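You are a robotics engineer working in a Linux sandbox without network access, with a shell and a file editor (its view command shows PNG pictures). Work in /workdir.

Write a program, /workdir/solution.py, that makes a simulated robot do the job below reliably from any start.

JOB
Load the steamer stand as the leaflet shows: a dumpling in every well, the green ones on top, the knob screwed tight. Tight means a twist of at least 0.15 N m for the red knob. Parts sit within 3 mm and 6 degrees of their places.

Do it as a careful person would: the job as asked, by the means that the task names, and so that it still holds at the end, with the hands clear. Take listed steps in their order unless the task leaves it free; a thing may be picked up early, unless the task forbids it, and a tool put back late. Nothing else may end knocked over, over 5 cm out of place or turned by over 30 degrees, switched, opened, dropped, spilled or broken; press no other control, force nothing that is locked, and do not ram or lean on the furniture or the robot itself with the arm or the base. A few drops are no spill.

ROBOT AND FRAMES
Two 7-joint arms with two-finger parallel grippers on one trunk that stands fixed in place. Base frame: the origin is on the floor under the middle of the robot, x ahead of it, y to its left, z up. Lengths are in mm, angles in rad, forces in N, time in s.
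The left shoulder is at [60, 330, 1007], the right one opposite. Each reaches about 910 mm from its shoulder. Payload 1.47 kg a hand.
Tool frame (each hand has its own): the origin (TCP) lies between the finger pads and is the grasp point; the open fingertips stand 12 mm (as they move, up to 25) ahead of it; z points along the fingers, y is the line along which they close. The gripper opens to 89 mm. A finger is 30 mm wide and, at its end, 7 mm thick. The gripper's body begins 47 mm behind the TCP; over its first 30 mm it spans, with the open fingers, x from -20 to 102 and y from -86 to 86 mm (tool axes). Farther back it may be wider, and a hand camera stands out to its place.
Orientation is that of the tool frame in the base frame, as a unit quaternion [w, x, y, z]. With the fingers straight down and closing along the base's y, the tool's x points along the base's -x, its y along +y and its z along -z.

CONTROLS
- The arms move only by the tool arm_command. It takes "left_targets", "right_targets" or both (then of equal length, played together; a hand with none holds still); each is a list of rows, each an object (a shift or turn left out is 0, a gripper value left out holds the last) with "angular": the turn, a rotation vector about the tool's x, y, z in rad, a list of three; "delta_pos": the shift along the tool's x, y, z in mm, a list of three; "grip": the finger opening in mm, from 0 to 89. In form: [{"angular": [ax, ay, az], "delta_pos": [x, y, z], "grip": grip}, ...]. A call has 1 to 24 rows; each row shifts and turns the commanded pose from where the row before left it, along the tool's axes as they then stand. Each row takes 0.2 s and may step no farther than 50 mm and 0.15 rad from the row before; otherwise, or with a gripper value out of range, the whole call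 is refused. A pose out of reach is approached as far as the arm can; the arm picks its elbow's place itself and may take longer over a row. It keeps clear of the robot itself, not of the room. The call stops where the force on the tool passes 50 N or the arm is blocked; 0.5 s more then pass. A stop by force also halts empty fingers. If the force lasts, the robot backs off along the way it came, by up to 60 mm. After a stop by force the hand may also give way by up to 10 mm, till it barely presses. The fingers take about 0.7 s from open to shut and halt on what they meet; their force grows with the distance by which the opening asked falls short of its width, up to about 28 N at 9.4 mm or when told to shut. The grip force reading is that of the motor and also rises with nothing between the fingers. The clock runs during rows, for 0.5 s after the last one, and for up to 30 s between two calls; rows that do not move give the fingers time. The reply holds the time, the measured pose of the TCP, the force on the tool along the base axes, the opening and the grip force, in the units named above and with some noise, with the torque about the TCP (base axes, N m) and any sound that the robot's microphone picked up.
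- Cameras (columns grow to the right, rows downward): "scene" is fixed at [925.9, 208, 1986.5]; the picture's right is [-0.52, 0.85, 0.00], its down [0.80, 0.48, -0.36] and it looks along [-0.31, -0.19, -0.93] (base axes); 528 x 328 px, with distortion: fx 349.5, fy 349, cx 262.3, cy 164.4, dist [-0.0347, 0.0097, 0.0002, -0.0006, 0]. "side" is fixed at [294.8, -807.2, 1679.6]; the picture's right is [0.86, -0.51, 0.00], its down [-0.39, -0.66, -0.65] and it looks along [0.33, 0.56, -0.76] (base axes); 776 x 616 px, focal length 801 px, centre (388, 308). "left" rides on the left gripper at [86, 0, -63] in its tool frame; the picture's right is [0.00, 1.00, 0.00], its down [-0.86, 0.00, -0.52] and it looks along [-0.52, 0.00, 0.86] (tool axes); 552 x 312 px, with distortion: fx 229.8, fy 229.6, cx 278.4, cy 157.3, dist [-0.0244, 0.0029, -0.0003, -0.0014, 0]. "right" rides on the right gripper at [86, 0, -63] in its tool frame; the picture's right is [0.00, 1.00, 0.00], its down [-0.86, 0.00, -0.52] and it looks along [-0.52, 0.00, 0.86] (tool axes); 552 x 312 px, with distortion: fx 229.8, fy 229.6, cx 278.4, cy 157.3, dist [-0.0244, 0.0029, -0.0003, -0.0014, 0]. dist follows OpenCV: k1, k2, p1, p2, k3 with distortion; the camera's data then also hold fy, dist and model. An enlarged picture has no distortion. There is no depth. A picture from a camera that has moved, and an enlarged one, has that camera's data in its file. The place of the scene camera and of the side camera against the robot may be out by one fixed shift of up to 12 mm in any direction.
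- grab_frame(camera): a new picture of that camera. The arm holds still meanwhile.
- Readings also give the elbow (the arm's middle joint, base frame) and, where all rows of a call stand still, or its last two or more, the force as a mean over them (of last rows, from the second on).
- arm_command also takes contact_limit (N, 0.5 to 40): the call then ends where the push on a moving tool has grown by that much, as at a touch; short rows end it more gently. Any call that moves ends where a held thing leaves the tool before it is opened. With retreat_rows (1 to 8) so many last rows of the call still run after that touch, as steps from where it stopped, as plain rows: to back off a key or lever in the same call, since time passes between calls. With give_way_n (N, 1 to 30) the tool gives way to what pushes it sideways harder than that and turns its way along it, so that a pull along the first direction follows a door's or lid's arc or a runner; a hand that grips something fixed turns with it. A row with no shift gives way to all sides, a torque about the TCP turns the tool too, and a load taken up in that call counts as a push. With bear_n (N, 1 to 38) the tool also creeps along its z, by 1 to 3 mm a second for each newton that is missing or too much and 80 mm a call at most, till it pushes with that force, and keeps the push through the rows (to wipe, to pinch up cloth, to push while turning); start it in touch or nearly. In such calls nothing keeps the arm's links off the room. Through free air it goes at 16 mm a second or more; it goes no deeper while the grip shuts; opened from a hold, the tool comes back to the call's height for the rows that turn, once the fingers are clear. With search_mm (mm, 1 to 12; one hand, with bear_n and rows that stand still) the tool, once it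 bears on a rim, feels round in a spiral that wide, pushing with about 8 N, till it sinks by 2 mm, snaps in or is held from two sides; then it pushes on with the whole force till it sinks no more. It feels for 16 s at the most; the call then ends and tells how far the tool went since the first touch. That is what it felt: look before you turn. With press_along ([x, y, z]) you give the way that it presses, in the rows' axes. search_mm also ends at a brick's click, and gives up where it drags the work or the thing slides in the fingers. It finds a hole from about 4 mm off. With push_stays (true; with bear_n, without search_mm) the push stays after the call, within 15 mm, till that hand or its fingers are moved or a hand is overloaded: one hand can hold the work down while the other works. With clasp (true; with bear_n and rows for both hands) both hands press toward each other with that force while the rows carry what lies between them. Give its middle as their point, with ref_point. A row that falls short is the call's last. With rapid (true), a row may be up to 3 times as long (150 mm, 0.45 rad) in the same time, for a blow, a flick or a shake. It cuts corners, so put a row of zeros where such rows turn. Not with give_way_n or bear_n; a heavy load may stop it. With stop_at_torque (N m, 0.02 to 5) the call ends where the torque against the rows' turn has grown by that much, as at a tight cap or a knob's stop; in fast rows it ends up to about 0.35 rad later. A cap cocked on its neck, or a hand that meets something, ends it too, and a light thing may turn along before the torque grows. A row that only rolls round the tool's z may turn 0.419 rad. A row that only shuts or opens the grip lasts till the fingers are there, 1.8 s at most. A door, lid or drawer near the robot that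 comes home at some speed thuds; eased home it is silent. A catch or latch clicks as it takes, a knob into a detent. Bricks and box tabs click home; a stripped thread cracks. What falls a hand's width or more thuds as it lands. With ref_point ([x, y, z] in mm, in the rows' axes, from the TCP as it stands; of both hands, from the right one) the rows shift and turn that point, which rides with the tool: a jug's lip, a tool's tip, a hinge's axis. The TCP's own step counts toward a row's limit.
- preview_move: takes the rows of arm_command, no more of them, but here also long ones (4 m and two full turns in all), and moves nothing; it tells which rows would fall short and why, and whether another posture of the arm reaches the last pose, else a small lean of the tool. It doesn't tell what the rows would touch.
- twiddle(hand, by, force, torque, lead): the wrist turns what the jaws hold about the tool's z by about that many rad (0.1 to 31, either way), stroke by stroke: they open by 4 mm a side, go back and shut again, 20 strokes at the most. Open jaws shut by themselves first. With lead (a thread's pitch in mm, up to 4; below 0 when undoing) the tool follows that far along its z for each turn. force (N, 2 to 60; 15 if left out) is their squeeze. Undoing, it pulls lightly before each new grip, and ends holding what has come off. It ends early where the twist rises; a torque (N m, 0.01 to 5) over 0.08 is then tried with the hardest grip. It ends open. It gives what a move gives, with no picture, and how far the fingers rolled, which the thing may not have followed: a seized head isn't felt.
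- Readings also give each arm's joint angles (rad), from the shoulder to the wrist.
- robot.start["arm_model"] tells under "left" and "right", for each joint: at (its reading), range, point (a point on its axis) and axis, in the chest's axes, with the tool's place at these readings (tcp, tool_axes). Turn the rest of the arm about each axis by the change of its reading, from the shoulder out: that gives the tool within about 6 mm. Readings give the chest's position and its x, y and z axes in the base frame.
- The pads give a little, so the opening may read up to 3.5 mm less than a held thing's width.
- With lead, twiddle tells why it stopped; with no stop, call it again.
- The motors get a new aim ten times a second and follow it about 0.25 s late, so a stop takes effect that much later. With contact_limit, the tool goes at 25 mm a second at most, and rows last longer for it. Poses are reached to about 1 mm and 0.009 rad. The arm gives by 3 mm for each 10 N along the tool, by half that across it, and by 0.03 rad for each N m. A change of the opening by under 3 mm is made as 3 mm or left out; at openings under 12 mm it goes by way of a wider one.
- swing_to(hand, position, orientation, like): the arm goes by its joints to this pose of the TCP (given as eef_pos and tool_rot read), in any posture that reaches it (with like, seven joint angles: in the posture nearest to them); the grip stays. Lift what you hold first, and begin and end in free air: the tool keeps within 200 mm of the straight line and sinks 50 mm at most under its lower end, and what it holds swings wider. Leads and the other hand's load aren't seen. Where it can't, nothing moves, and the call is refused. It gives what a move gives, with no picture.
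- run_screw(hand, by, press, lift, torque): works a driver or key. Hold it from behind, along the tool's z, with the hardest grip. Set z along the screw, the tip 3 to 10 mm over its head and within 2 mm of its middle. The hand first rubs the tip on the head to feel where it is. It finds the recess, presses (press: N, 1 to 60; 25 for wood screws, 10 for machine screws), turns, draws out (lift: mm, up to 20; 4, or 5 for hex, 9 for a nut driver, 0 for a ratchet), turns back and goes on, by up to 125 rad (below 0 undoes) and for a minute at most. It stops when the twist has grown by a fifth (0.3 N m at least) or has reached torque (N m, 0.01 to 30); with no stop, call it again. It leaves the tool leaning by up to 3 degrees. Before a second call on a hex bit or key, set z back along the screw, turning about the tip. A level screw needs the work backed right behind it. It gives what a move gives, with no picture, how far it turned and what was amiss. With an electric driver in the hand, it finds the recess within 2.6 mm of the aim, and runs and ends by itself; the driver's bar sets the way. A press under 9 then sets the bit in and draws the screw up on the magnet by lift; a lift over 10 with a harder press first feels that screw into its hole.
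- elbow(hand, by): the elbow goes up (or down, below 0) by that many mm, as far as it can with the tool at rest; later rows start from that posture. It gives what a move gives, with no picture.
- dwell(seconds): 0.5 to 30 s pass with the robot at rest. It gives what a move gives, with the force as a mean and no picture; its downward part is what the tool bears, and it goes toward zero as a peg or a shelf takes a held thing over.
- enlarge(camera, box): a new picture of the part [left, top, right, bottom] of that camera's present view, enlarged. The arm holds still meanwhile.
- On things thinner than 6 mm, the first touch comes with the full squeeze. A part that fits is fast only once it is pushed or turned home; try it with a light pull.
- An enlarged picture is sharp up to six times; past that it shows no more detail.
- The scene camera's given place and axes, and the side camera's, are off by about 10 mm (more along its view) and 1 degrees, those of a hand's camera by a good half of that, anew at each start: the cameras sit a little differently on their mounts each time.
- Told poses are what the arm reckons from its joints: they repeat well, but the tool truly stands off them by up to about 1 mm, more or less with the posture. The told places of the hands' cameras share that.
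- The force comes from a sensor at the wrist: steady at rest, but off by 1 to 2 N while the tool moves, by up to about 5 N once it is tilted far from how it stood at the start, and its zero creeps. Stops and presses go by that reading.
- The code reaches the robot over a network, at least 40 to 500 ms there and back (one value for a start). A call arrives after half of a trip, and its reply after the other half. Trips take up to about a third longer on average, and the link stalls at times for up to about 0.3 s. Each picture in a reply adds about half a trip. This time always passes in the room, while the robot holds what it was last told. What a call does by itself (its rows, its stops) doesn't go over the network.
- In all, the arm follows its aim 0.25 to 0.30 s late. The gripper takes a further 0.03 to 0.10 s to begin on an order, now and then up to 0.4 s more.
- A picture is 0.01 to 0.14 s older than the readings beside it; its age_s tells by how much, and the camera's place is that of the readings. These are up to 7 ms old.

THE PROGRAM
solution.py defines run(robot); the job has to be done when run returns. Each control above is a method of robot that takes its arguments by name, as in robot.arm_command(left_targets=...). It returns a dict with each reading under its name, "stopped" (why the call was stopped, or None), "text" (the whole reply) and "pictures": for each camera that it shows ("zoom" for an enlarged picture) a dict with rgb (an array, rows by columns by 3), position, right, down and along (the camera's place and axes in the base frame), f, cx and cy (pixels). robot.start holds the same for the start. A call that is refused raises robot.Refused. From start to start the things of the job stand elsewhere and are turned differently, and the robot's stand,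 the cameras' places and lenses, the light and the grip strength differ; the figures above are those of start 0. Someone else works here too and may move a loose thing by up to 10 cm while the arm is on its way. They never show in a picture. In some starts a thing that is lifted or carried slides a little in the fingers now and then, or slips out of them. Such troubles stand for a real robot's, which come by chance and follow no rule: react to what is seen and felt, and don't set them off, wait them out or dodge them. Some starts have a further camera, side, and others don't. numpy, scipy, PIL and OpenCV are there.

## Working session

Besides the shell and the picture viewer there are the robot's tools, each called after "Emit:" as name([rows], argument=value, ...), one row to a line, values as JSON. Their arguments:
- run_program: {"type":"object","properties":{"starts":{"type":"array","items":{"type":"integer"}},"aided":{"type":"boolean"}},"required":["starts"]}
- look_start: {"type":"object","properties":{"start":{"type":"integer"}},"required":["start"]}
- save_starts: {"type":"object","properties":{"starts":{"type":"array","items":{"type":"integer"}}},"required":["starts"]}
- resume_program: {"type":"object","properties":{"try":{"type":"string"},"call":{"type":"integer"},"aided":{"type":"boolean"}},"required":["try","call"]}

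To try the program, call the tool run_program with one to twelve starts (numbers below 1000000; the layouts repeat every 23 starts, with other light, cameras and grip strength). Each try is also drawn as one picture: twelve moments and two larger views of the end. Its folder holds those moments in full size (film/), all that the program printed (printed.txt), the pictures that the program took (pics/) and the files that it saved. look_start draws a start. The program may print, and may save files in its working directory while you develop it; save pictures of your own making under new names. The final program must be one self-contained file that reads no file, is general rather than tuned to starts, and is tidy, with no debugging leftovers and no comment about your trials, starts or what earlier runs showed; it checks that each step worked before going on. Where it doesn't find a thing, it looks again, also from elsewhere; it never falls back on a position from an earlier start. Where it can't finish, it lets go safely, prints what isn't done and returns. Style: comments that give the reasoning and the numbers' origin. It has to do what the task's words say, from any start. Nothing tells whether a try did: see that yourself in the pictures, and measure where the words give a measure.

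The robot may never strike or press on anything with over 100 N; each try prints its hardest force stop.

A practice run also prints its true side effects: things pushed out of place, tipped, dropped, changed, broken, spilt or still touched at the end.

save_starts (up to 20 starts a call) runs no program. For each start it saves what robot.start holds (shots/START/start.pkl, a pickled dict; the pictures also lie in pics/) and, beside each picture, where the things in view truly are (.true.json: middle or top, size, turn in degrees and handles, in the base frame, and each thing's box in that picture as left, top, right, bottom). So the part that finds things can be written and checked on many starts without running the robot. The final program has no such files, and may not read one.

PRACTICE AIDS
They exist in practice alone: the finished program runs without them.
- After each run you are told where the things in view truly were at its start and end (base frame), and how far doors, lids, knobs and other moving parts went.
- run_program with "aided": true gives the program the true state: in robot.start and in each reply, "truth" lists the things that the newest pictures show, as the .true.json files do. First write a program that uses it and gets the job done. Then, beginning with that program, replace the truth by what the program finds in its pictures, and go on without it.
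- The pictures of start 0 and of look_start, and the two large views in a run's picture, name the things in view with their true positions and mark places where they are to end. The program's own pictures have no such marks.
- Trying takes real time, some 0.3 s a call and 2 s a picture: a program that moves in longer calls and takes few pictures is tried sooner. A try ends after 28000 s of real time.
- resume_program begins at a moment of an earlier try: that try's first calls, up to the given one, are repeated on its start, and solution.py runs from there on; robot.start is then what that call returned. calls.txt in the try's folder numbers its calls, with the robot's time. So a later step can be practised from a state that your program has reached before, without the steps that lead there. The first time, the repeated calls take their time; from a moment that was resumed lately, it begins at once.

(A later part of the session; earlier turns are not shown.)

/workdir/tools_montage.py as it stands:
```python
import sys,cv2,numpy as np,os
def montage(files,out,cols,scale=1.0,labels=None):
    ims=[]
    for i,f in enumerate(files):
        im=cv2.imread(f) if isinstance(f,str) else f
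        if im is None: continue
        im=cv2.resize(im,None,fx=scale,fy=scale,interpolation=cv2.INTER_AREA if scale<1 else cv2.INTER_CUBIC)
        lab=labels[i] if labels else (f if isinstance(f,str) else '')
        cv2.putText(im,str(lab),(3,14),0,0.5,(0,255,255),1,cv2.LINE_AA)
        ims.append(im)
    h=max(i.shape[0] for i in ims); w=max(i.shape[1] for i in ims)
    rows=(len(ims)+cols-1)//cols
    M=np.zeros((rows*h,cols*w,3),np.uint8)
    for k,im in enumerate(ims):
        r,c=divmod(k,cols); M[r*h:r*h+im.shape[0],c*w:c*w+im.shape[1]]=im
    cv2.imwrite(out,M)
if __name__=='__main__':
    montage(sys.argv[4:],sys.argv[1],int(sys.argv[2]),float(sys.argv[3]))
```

```bash
cd /workdir && ls -la . dev runs && cat dev/base.py && cat dev/kin.py && cat dev/ba.py && cat dev/e7.py
```

```text
.:
total 44
drwxr-xr-x  8 agent agent 4096 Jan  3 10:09 .
drwxr-xr-x 22 root  root  4096 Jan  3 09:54 ..
drwxr-xr-x  2 agent agent 4096 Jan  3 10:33 dev
drwxr-xr-x  2 agent agent 4096 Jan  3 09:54 pics
drwxr-xr-x 16 agent agent 4096 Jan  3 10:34 runs
drwxr-xr-x 25 agent agent 4096 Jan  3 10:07 shots
-rw-r--r--  1 agent agent 5224 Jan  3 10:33 solution.py
drwxr-xr-x  3 agent agent 4096 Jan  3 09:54 start0
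drwxr-xr-x  2 agent agent 4096 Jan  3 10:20 tmp
-rw-r--r--  1 agent agent  856 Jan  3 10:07 tools_montage.py

dev:
total 64
drwxr-xr-x 2 agent agent 4096 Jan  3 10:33 .
drwxr-xr-x 8 agent agent 4096 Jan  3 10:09 ..
-rw-r--r-- 1 agent agent 2954 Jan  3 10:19 ba.py
-rw-r--r-- 1 agent agent 3745 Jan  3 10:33 base.py
-rw-r--r-- 1 agent agent  862 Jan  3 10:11 e1.py
-rw-r--r-- 1 agent agent  673 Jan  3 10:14 e2.py
-rw-r--r-- 1 agent agent 1626 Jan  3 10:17 e3.py
-rw-r--r-- 1 agent agent  279 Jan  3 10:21 e4.py
-rw-r--r-- 1 agent agent  933 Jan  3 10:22 e5.py
-rw-r--r-- 1 agent agent 3071 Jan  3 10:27 e6.py
-rw-r--r-- 1 agent agent 1479 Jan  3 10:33 e7.py
-rw-r--r-- 1 agent agent 1455 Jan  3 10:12 g1.py
-rw-r--r-- 1 agent agent  629 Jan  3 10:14 kin.py
-rw-r--r-- 1 agent agent  808 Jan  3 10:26 lay.py
-rw-r--r-- 1 agent agent 2781 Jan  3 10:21 pl.py
-rw-r--r-- 1 agent agent  422 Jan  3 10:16 show.py

runs:
total 64
drwxr-xr-x 16 agent agent 4096 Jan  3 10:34 .
drwxr-xr-x  8 agent agent 4096 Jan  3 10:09 ..
drwxr-xr-x  3 agent agent 4096 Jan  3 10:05 002_start1
drwxr-xr-x  4 agent agent 4096 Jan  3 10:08 004_start0
drwxr-xr-x  4 agent agent 4096 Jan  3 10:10 005_start0
drwxr-xr-x  4 agent agent 4096 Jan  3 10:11 006_start0
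drwxr-xr-x  4 agent agent 4096 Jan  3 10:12 007_start0
drwxr-xr-x  4 agent agent 4096 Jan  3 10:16 008_start4
drwxr-xr-x  4 agent agent 4096 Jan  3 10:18 009_start0
drwxr-xr-x  4 agent agent 4096 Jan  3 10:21 010_start0
drwxr-xr-x  4 agent agent 4096 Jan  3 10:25 011_start0
drwxr-xr-x  4 agent agent 4096 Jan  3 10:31 012_start0
drwxr-xr-x  4 agent agent 4096 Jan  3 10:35 013_start0
drwxr-xr-x  4 agent agent 4096 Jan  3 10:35 013_start10
drwxr-xr-x  4 agent agent 4096 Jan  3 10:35 013_start2
drwxr-xr-x  4 agent agent 4096 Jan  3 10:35 013_start7
import math, time, pickle
import numpy as np, cv2
from scipy.spatial.transform import Rotation as Rot
np.set_printoptions(precision=2, suppress=True, linewidth=200)
DOWN=np.diag([-1.,1.,-1.])
def q2R(q): return Rot.from_quat([q[1],q[2],q[3],q[0]]).as_matrix()
def R2q(R):
    x,y,z,w=Rot.from_matrix(R).as_quat(); return [float(w),float(x),float(y),float(z)]
def rz(a): return Rot.from_rotvec([0,0,a]).as_matrix()
def ry(a): return Rot.from_rotvec([0,a,0]).as_matrix()
def rx(a): return Rot.from_rotvec([a,0,0]).as_matrix()
def att(yaw=0,pitch=0,roll=0):
    "degrees; pitch>0: camera side goes down"
    return rz(math.radians(yaw))@DOWN@ry(-math.radians(pitch))@rx(math.radians(roll))
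class Dev:
    def __init__(s,robot):
        s.r=robot; s.last=dict(robot.start); s.log=[]; s.aim={}
    def upd(s,r):
        s.last.update({k:v for k,v in r.items()}); return r
    def pose(s,h): return np.array(s.last[h+'_eef_pos'],float),q2R(s.last[h+'_tool_rot'])
    def rows(s,h,p,R,step=40,ang=0.14,grip=None,frm=None):
        p0,R0=frm or s.pose(h); p=np.array(p,float)
        rv=Rot.from_matrix(R0.T@R).as_rotvec()
        n=max(1,math.ceil(np.linalg.norm(p-p0)/step),math.ceil(np.linalg.norm(rv)/ang))
        out=[]
        for i in range(n):
            Ri=R0@Rot.from_rotvec(rv*i/n).as_matrix()
            row={'delta_pos':(Ri.T@(p-p0)/n).tolist(),'angular':(rv/n).tolist()}
            if grip is not None: row['grip']=grip
            out.append(row)
        return out
    def cmd(s,h,rows,**k):
        r=None
        for i in range(0,len(rows),24):
            r=s.upd(s.r.arm_command(**{h+'_targets':rows[i:i+24]},**k))
            if r['stopped']: print('STOPPED',r['stopped']); break
        return r
    def go(s,h,p,R=None,step=40,ang=0.14,grip=None,settle=0,**k):
        if R is None: R=(s.aim.get(h) or s.pose(h))[1]
        r=s.cmd(h,s.rows(h,p,R,step,ang,grip,s.aim.get(h))+[{}]*settle,**k)
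        pp,RR=s.pose(h)
        s.aim[h]=None if r['stopped'] or 'out of reach' in r['text'] else (np.array(p,float),R)
        if 'out of reach' in r['text']: print([l for l in r['text'].split('\n') if 'out of reach' in l])
        print(h,'go',np.array(p),'err',pp-p,np.degrees(Rot.from_matrix(RR@R.T).as_rotvec()),'F',r[h+'_wrist_force'],'T',r[h+'_ft_torque'],'gap',r[h+'_finger_gap'],r[h+'_grasp_force'],'t',r['clock'])
        return r
    def grip(s,h,g):
        r=s.cmd(h,[{'grip':g}]); print(h,'grip',g,'gap',r[h+'_finger_gap'],'force',r[h+'_grasp_force'],'F',r[h+'_wrist_force']); return r
    def keep(s,r,tag=''):
        for c,p in r['pictures'].items():
            s.log.append(dict(tag=tag,cam=c,pic=dict(p),state={k:v for k,v in s.last.items() if k not in('pictures','text','arm_model')}))
    def zoom(s,cam,box,tag=''):
        r=s.r.enlarge(camera=cam,box=[int(round(b)) for b in box]); s.upd(r); s.keep(r,tag or cam); return r['pictures']['zoom']
    def frame(s,cam,tag=''):
        r=s.r.grab_frame(camera=cam); s.upd(r); s.keep(r,tag or cam); return r['pictures'][cam]
    def cam(s,c):
        pic=dict(s.r.start['pictures'][c]) if c in s.r.start['pictures'] else dict(f=229.8,cx=278.4,cy=157.3)
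        if c in('left','right'):
            p,R=s.pose(c); pic['position']=p+R@[86,0,-63]; pic['right']=R@[0,1,0]; pic['down']=R@[-.856,0,-.517]; pic['along']=R@[-.517,0,.856]
        return pic
    def zoom_at(s,c,P,half,tag=''):
        pic=s.cam(c); d=np.array(P,float)-pic['position']; z=d@pic['along']
        u=pic['cx']+pic['f']*(d@pic['right'])/z; v=pic['cy']+pic['f']*(d@pic['down'])/z; h=half*pic['f']/z
        W,H={'side':(776,616),'scene':(528,328)}.get(c,(552,312))
        return s.zoom(c,[max(0,u-h),max(0,v-h),min(W,u+h),min(H,v+h)],tag)
    def save(s): pickle.dump(s.log,open('log.pkl','wb'))
class Kin:
    def __init__(s,m,chest=(0,0,1007)):
        s.at=np.array(m['at']); s.rng=np.array(m['range']); s.pt=np.array(m['point'],float)+chest; s.ax=np.array(m['axis'],float)
        s.ax/=np.linalg.norm(s.ax,axis=1)[:,None]
        s.tcp=np.array(m['tcp'],float)+chest; s.R=np.array(m['tool_axes'],float).T
    def fk(s,q):
        R=np.eye(3); t=np.zeros(3); P=[];A=[]
        Rs=Rot.from_rotvec(s.ax*(q-s.at)[:,None]).as_matrix()
        for i in range(7):
            P.append(R@s.pt[i]+t); A.append(R@s.ax[i])
            t=t+R@(s.pt[i]-Rs[i]@s.pt[i]); R=R@Rs[i]
        return R@s.tcp+t,R@s.R,np.array(P),np.array(A)
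import sys,pickle; sys.path.insert(0,'/workdir'); sys.path.insert(0,'/workdir/dev')
from base import *
from scipy.optimize import least_squares
from tools_montage import montage
def campose(e,x,h):
    "x: 3 shift (tool axes) + 3 rotvec (tool axes, deg) -> camera centre, axes (columns right, down, along)"
    R=q2R(e['state'][h+'_tool_rot']); pic=e['pic']
    A=np.column_stack([pic['right'],pic['down'],pic['along']])
    U,_,Vt=np.linalg.svd(A); A=U@Vt
    Rt=A@NOM.T
    return pic['position']+Rt@x[:3], Rt@Rot.from_rotvec(np.radians(x[3:6])).as_matrix()@NOM
a=math.atan2(.5171,.8559)
NOM=np.column_stack([[0,1,0],[-math.cos(a),0,-math.sin(a)],[-math.sin(a),0,math.cos(a)]])
def proj(pic,C,A,P):
    d=(P-C)@A; return np.stack([pic['cx']+pic['f']*d[...,0]/d[...,2],pic['cy']+pic['f']*d[...,1]/d[...,2]],-1)
def toplane(pic,C,A,uv,z):
    d=np.c_[(uv[:,0]-pic['cx'])/pic['f'],(uv[:,1]-pic['cy'])/pic['f'],np.ones(len(uv))]@A.T
    return C+d*((z-C[2])/d[:,2])[:,None]
def flour(V,h,verbose=True):
    x=np.zeros(6); sift=cv2.SIFT_create(1500); F=[]
    for e in V:
        C,A=campose(e,x,h); c=toplane(e['pic'],C,A,np.array([[276,157.]]),769)[0]
        gx,gy=np.meshgrid(np.arange(-90,90,.33),np.arange(-90,90,.33)); P=c+np.stack([gx,gy,0*gx],-1)
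        uv=proj(e['pic'],C,A,P).astype(np.float32)
        im=cv2.remap(cv2.cvtColor(e['pic']['rgb'],cv2.COLOR_RGB2GRAY),uv[...,0],uv[...,1],cv2.INTER_CUBIC)
        k,ds=sift.detectAndCompute(im,None); p=np.array([q.pt for q in k])-.25
        P=c+np.c_[p*.33-90,0*p[:,0]]
        F.append((proj(e['pic'],C,A,P),ds,P))
    M=[]
    for i in range(len(V)):
        for j in range(i):
            m=[a for a,b in cv2.BFMatcher().knnMatch(F[i][1],F[j][1],k=2) if a.distance<.7*b.distance]
            if len(m)<15: continue
            ii=np.array([a.queryIdx for a in m]); jj=np.array([a.trainIdx for a in m])
            H,ok=cv2.findHomography(F[i][2][ii,:2],F[j][2][jj,:2],cv2.RANSAC,.25); ok=ok.ravel()>0
            if ok.sum()>15: M.append((i,j,F[i][0][ii[ok]][:60],F[j][0][jj[ok]][:60]))
    def res(p,per=False):
        cams=[campose(e,p,h) for e in V]
        r=[(toplane(V[i]['pic'],*cams[i],a,p[6])-toplane(V[j]['pic'],*cams[j],b,p[6]))[:,:2] for i,j,a,b in M]
        return r if per else np.concatenate(r).ravel()
    s=least_squares(res,np.r_[x,769])
    if verbose:
        print(len(M),'pairs',s.x,'rms',np.sqrt(np.mean(s.fun**2)))
        for (i,j,a,b),r in zip(M,res(s.x,True)):
            if j==0: print(i,j,len(a),r.mean(0),r.std(0))
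    return s.x
if __name__=='__main__':
    L=pickle.load(open(sys.argv[1]+'/log.pkl','rb'))
    V=[e for e in L if e['tag']=='cal']
    for e in V[:3]:
        R=q2R(e['state']['right_tool_rot']); pic=e['pic']
        print(R.T@(pic['position']-e['state']['right_eef_pos']),R.T@pic['along']*1000,R.T@pic['right']*1000,pic['f'],pic['cx'],pic['cy'])
    flour(V,'right')
    for e in V: e['pic']['cx']-=.5; e['pic']['cy']-=.5
    flour(V,'right')
def look(d,h,P,dist,yaw=0,tilt=0,**k):
    R=att(yaw,tilt-31.1); a=R@[-.517,0,.856]
    d.go(h,np.array(P)-dist*a-R@[86,0,-63],R,step=49,ang=.149,settle=2,**k)
def fingers(d,h):
    d.zoom(h,[90,180,466,312],h+'_open'); d.zoom(h,[60,180,230,312],h+'_openL'); d.zoom(h,[326,180,496,312],h+'_openR')
    d.grip(h,0); d.zoom(h,[200,170,356,270],h+'_shut'); d.grip(h,89)
def run(robot):
    d=Dev(robot)
    T=robot.start['truth']; t0=time.time()
    S=np.array(T[0]['centre']); 
    F=np.array([S[0]-20,S[1]-300,769])
    d.go('left',[400,400,1050],step=49)
    for yaw,tilt,dist in ((0,31,300),(0,31,170),(0,58,230),(-70,31,230),(-140,50,200),(-180,0,200),(-180,0,330)):
        look(d,'right',F,dist,yaw,tilt)
        d.zoom('right',[178,100,378,214],'cal')
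    fingers(d,'right')
    for y in (-430,-180,70):
        look(d,'right',[610,y,769],350,-180,0 if y<0 else -8); d.zoom('right',[130,20,426,190],'surveyR'); d.frame('right','surveyRfull')
    look(d,'right',[500,-400,769],350,-180,0)
    P=np.array([t['centre'] for t in T if t['name']=='steamer plate'][1])
    for yaw,tilt,dist in ((0,31,300),(0,31,170),(0,55,230),(70,31,230),(140,50,200),(180,0,200),(180,0,330)):
        look(d,'left',P,dist,yaw,tilt)
        d.zoom_at('left',P,62,'plate')
    fingers(d,'left')
    for y in (530,280,30):
        look(d,'left',[610,y,769],350,180,0); d.zoom('left',[130,20,426,190],'surveyL'); d.frame('left','surveyLfull')
    d.save(); print('real',time.time()-t0,time.ctime())
```

```bash
cd /workdir && cat dev/pl.py dev/show.py tools_montage.py; ls shots/0 shots/0/pics; cat shots/0/pics/000_scene.true.json | head -60
```

```text
from ba import *
L=pickle.load(open('runs/009_start0/log.pkl','rb'))
V=[e for e in L if e['tag'] in('plate','hub')]
def dots(pic,ppm):
    g=cv2.cvtColor(pic['rgb'],cv2.COLOR_RGB2GRAY).astype(np.float32); g=cv2.GaussianBlur(g,(0,0),.6)
    k=int(ppm*4)|1; bg=cv2.morphologyEx(g,cv2.MORPH_CLOSE,cv2.getStructuringElement(cv2.MORPH_ELLIPSE,(k,k)))
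    dk=1-g/(bg+1); n,lab,st,cen=cv2.connectedComponentsWithStats((dk>.3).astype(np.uint8)); out=[]
    for i in range(1,n):
        if 1*ppm**2<st[i,4]<8*ppm**2 and max(st[i,2:4])<4*ppm:
            ys,xs=np.nonzero(lab==i); w=dk[ys,xs]-.25; out.append([xs@w/w.sum(),ys@w/w.sum()])
    return np.array(out)
def model(p):
    cx,cy,z,yaw,Rw,rd=p; a=np.radians(yaw+90*np.arange(4))[:,None]; b=a+np.radians(60*np.arange(6))
    return np.stack([cx+Rw*np.cos(a)+rd*np.cos(b),cy+Rw*np.sin(a)+rd*np.sin(b),z+0*b],-1).reshape(-1,3)
D=[dots(e['pic'],e['pic']['f']/235) for e in V]
p=np.r_[np.zeros(6),516,352,772,-70,43,8]
from scipy.spatial import cKDTree
pairs=[]
for e,d in zip(V,D):
    C,A=campose(e,p,'left'); W=toplane(e['pic'],C,A,d,772); best=None
    for yaw in (-70,-25):
      M=model([516,352,772,yaw,43,8]); 
      for dx in np.arange(-12,12,1.):
        for dy in np.arange(-12,12,1.):
            ds,ix=cKDTree(M+[dx,dy,0]).query(W); sc=np.maximum(0,3-ds).sum()
            if best is None or sc>best[0]: best=(sc,dx,dy,yaw,ds,ix)
    ok=best[4]<3; print(best[:4],ok.sum(),len(d)); pairs.append((d[ok],best[5][ok])); p[9]=best[3]
for off in (0,.5,-.5):
    def res(p):
        return np.concatenate([(proj(e['pic'],*campose(e,p,'left'),model(np.r_[p[6:10],42,p[11]])[ix])-d-off).ravel()*235/e['pic']['f'] for e,(d,ix) in zip(V,pairs)])
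    s=least_squares(res,p,loss='soft_l1',f_scale=.3); print(off,s.x,np.sqrt(np.mean(s.fun**2)))
    if off==0.5: best=s.x; best[10]=42
pickle.dump(best,open('tmp/left0.pkl','wb'))
# vertical sections: rectify on the vertical plane through the plate's centre is impossible; overlay candidate circles instead
c=best[6:8]; ims=[]
for i in (1,4,8,3):
    e=V[i]; d,ix=pairs[i]
    s=least_squares(lambda q:(proj(e['pic'],*campose(e,best,'left'),model(np.r_[q,best[10:]])[ix])-d).ravel(),best[6:10]); q=s.x; print(q)
    im=cv2.resize(e['pic']['rgb'][...,::-1],None,fx=2,fy=2,interpolation=cv2.INTER_CUBIC); C,A=campose(e,best,'left')
    t=np.linspace(0,6.283,60)
    def circ(c,r,z,col):
        for u,v in proj(e['pic'],C,A,np.c_[c[0]+r*np.cos(t),c[1]+r*np.sin(t),q[2]+z+0*t]): cv2.circle(im,(int(u*2+1),int(v*2+1)),1,col,-1)
    G=eval(sys.argv[1])
    for r,z in G[0]: circ(q,r,z,(0,0,255))
    for k in range(4):
        a=math.radians(q[3]+90*k)
        for r,z in G[1]: circ(q[:2]+best[10]*np.array([math.cos(a),math.sin(a)]),r,z,(255,0,0))
    ims.append(im)
montage(ims,'tmp/m1.png',2)
import sys,pickle; sys.path.insert(0,'/workdir')
from tools_montage import montage
L=pickle.load(open(sys.argv[1]+'/log.pkl','rb'))
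cols=int(sys.argv[2]); sc=float(sys.argv[3]) if len(sys.argv)>3 else 1
sel=eval(sys.argv[4]) if len(sys.argv)>4 else range(len(L))
sel=[i for i in sel if i<len(L)]
montage([L[i]['pic']['rgb'][...,::-1].copy() for i in sel],'/workdir/tmp/m1.png',cols,sc,[f"{i} {L[i]['tag']}" for i in sel])
import sys,cv2,numpy as np,os
def montage(files,out,cols,scale=1.0,labels=None):
    ims=[]
    for i,f in enumerate(files):
        im=cv2.imread(f) if isinstance(f,str) else f
        if im is None: continue
        im=cv2.resize(im,None,fx=scale,fy=scale,interpolation=cv2.INTER_AREA if scale<1 else cv2.INTER_CUBIC)
        lab=labels[i] if labels else (f if isinstance(f,str) else '')
        cv2.putText(im,str(lab),(3,14),0,0.5,(0,255,255),1,cv2.LINE_AA)
        ims.append(im)
    h=max(i.shape[0] for i in ims); w=max(i.shape[1] for i in ims)
    rows=(len(ims)+cols-1)//cols
    M=np.zeros((rows*h,cols*w,3),np.uint8)
    for k,im in enumerate(ims):
        r,c=divmod(k,cols); M[r*h:r*h+im.shape[0],c*w:c*w+im.shape[1]]=im
    cv2.imwrite(out,M)
if __name__=='__main__':
    montage(sys.argv[4:],sys.argv[1],int(sys.argv[2]),float(sys.argv[3]))
shots/0:
pics
start.pkl

shots/0/pics:
000_left.json
000_left.png
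000_left.true.json
000_right.json
000_right.png
000_right.true.json
000_scene.json
000_scene.png
000_scene.true.json
000_side.json
000_side.png
000_side.true.json
{"time_s": 0.0, "things": [{"name": "steamer stand", "centre": [578.0, 40.0, 853.0], "size": [128.0, 128.0, 169.0], "yaw": -90.0, "tilt": 0, "foot_top_z": [769.0, 938.0], "box": [258, 169, 293, 204]}, {"name": "short spacer", "centre": [521.0, -64.0, 780.0], "size": [20.0, 20.0, 22.0], "yaw": 129.0, "tilt": 0, "foot_top_z": [769.0, 791.0], "box": [256, 156, 262, 163]}, {"name": "steamer plate", "centre": [631.0, 582.0, 777.0], "size": [146.0, 146.0, 17.0], "yaw": -67.0, "tilt": 7, "foot_top_z": [757.0, 798.0], "box": [386, 257, 430, 304]}, {"name": "wheat dumpling", "centre": [630.0, -151.0, 783.0], "size": [38.0, 38.0, 29.0], "yaw": 73.0, "tilt": 0, "foot_top_z": [769.0, 798.0], "box": [219, 166, 229, 176]}, {"name": "wheat dumpling", "centre": [559.0, -291.0, 783.0], "size": [38.0, 38.0, 29.0], "yaw": 71.0, "tilt": 0, "foot_top_z": [769.0, 798.0], "box": [199, 133, 209, 143]}, {"name": "wheat dumpling", "centre": [487.0, -151.0, 783.0], "size": [38.0, 38.0, 29.0], "yaw": 104.0, "tilt": 0, "foot_top_z": [769.0, 798.0], "box": [240, 137, 250, 146]}, {"name": "wheat dumpling", "centre": [655.0, -218.0, 783.0], "size": [38.0, 38.0, 29.0], "yaw": 77.0, "tilt": 0, "foot_top_z": [769.0, 798.0], "box": [200, 163, 210, 173]}, {"name": "long spacer", "centre": [444.0, -7.0, 788.0], "size": [20.0, 20.0, 38.0], "yaw": 24.0, "tilt": 0, "foot_top_z": [769.0, 807.0], "box": [280, 145, 286, 154]}, {"name": "steamer plate", "centre": [516.0, 352.0, 777.0], "size": [146.0, 146.0, 17.0], "yaw": -70.0, "tilt": 0, "foot_top_z": [769.0, 786.0], "box": [340, 195, 382, 236]}, {"name": "wheat dumpling", "centre": [557.0, -358.0, 783.0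], "size": [38.0, 38.0, 29.0], "yaw": 71.0, "tilt": 0, "foot_top_z": [769.0, 798.0], "box": [185, 125, 194, 135]}, {"name": "wheat dumpling", "centre": [622.0, -377.0, 783.0], "size": [38.0, 38.0, 29.0], "yaw": 96.0, "tilt": 0, "foot_top_z": [769.0, 798.0], "box": [171, 136, 181, 146]}, {"name": "wheat dumpling", "centre": [663.0, -315.0, 783.0], "size": [38.0, 38.0, 29.0], "yaw": -125.0, "tilt": 0, "foot_top_z": [769.0, 798.0], "box": [178, 152, 188, 162]}, {"name": "wheat dumpling", "centre": [559.0, -146.0, 783.0], "size": [38.0, 38.0, 29.0], "yaw": -101.0, "tilt": 0, "foot_top_z": [769.0, 798.0], "box": [230, 152, 240, 162]}, {"name": "long spacer", "centre": [603.0, -70.0, 788.0], "size": [20.0, 20.0, 38.0], "yaw": -90.0, "tilt": 0, "foot_top_z": [769.0, 807.0], "box": [243, 171, 249, 179]}, {"name": "steamer plate", "centre": [600.0, 204.0, 777.0], "size": [146.0, 146.0, 17.0], "yaw": -50.0, "tilt": 0, "foot_top_z": [769.0, 786.0], "box": [292, 194, 333, 235]}, {"name": "spinach dumpling", "centre": [693.0, -405.0, 779.0], "size": [38.0, 38.0, 29.0], "yaw": 142.0, "tilt": 29, "foot_top_z": [753.0, 804.0], "box": [154, 147, 164, 157]}]}
```

```bash
cd /workdir && python3 - <<'E'
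import pickle
for s in (0,2,7,10):
    L=pickle.load(open(f'runs/013_start{s}/log.pkl','rb'))
    print(s,[(i,e['tag']) for i,e in enumerate(L)] if s==0 else len(L))
E
python3 dev/show.py runs/013_start0 2 1.5 "[7,8,9,10,11,13]"
```

```text
0 [(0, 'cal'), (1, 'cal'), (2, 'cal'), (3, 'cal'), (4, 'cal'), (5, 'cal'), (6, 'cal'), (7, 'right_open'), (8, 'right_openL'), (9, 'right_openR'), (10, 'right_shut'), (11, 'surveyR'), (12, 'surveyRfull'), (13, 'surveyR'), (14, 'surveyRfull'), (15, 'surveyR'), (16, 'surveyRfull'), (17, 'plate'), (18, 'plate'), (19, 'plate'), (20, 'plate'), (21, 'plate'), (22, 'plate'), (23, 'plate'), (24, 'left_open'), (25, 'left_openL'), (26, 'left_openR'), (27, 'left_shut'), (28, 'surveyL'), (29, 'surveyLfull'), (30, 'surveyL'), (31, 'surveyLfull'), (32, 'surveyL'), (33, 'surveyLfull')]
2 34
7 34
10 34
```

View /workdir/tmp/m1.png

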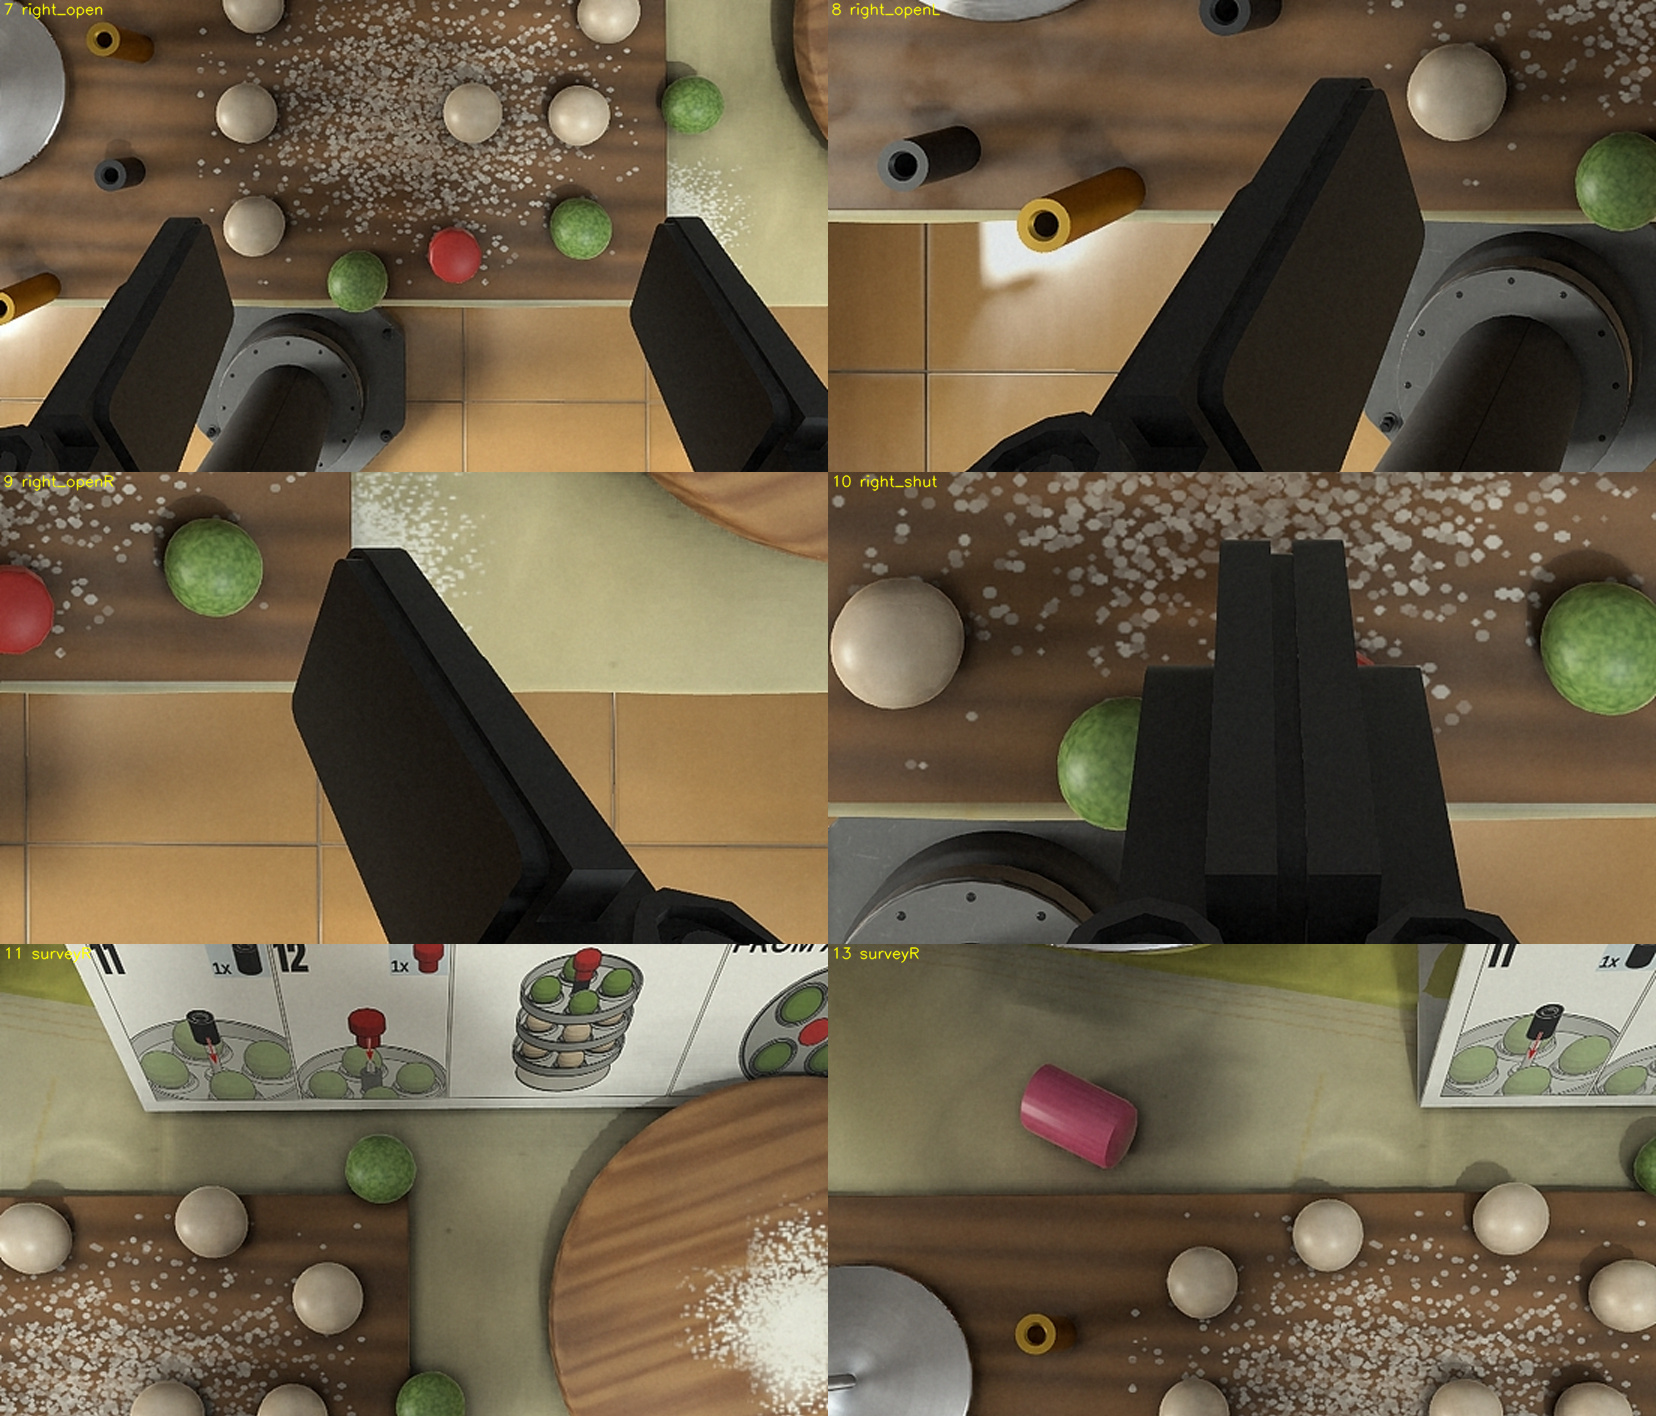

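View /workdir/start0/pics/000_side.png

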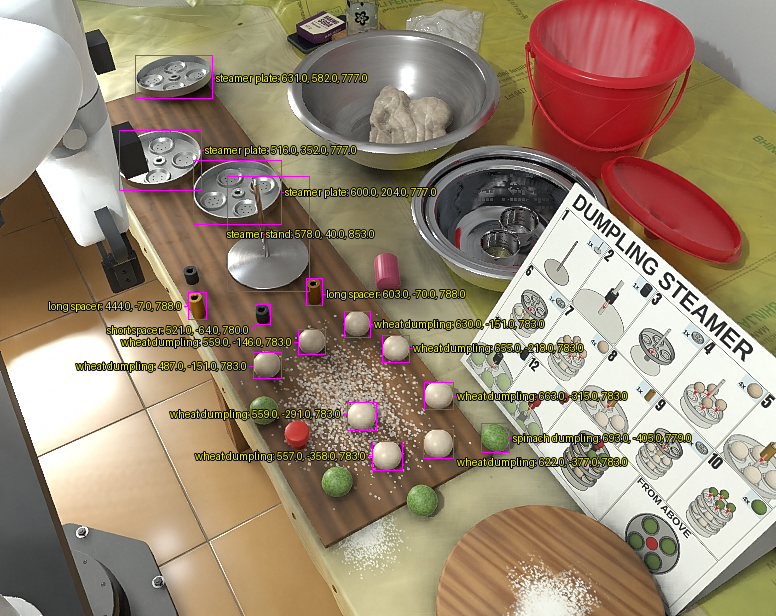

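```bash
cd /workdir && python3 - <<'E'
import pickle,sys
sys.path.insert(0,'.')
from tools_montage import montage
ims=[];lab=[]
for s,idx in ((2,(11,13,15)),(7,(11,13,15)),(10,(28,30,32)),(7,(28,30,32)),(2,(12,14,29))):
    L=pickle.load(open(f'runs/013_start{s}/log.pkl','rb'))
    for i in idx: ims.append(L[i]['pic']['rgb'][...,::-1].copy()); lab.append(f"{s} {L[i]['tag']}")
montage(ims,'tmp/m1.png',3,1.0,lab)
E
python3 tools_montage.py tmp/m2.png 4 0.9 $(for i in $(seq 0 22); do echo shots/$i/pics/000_scene.png; done)
```

```text
(no output)
```

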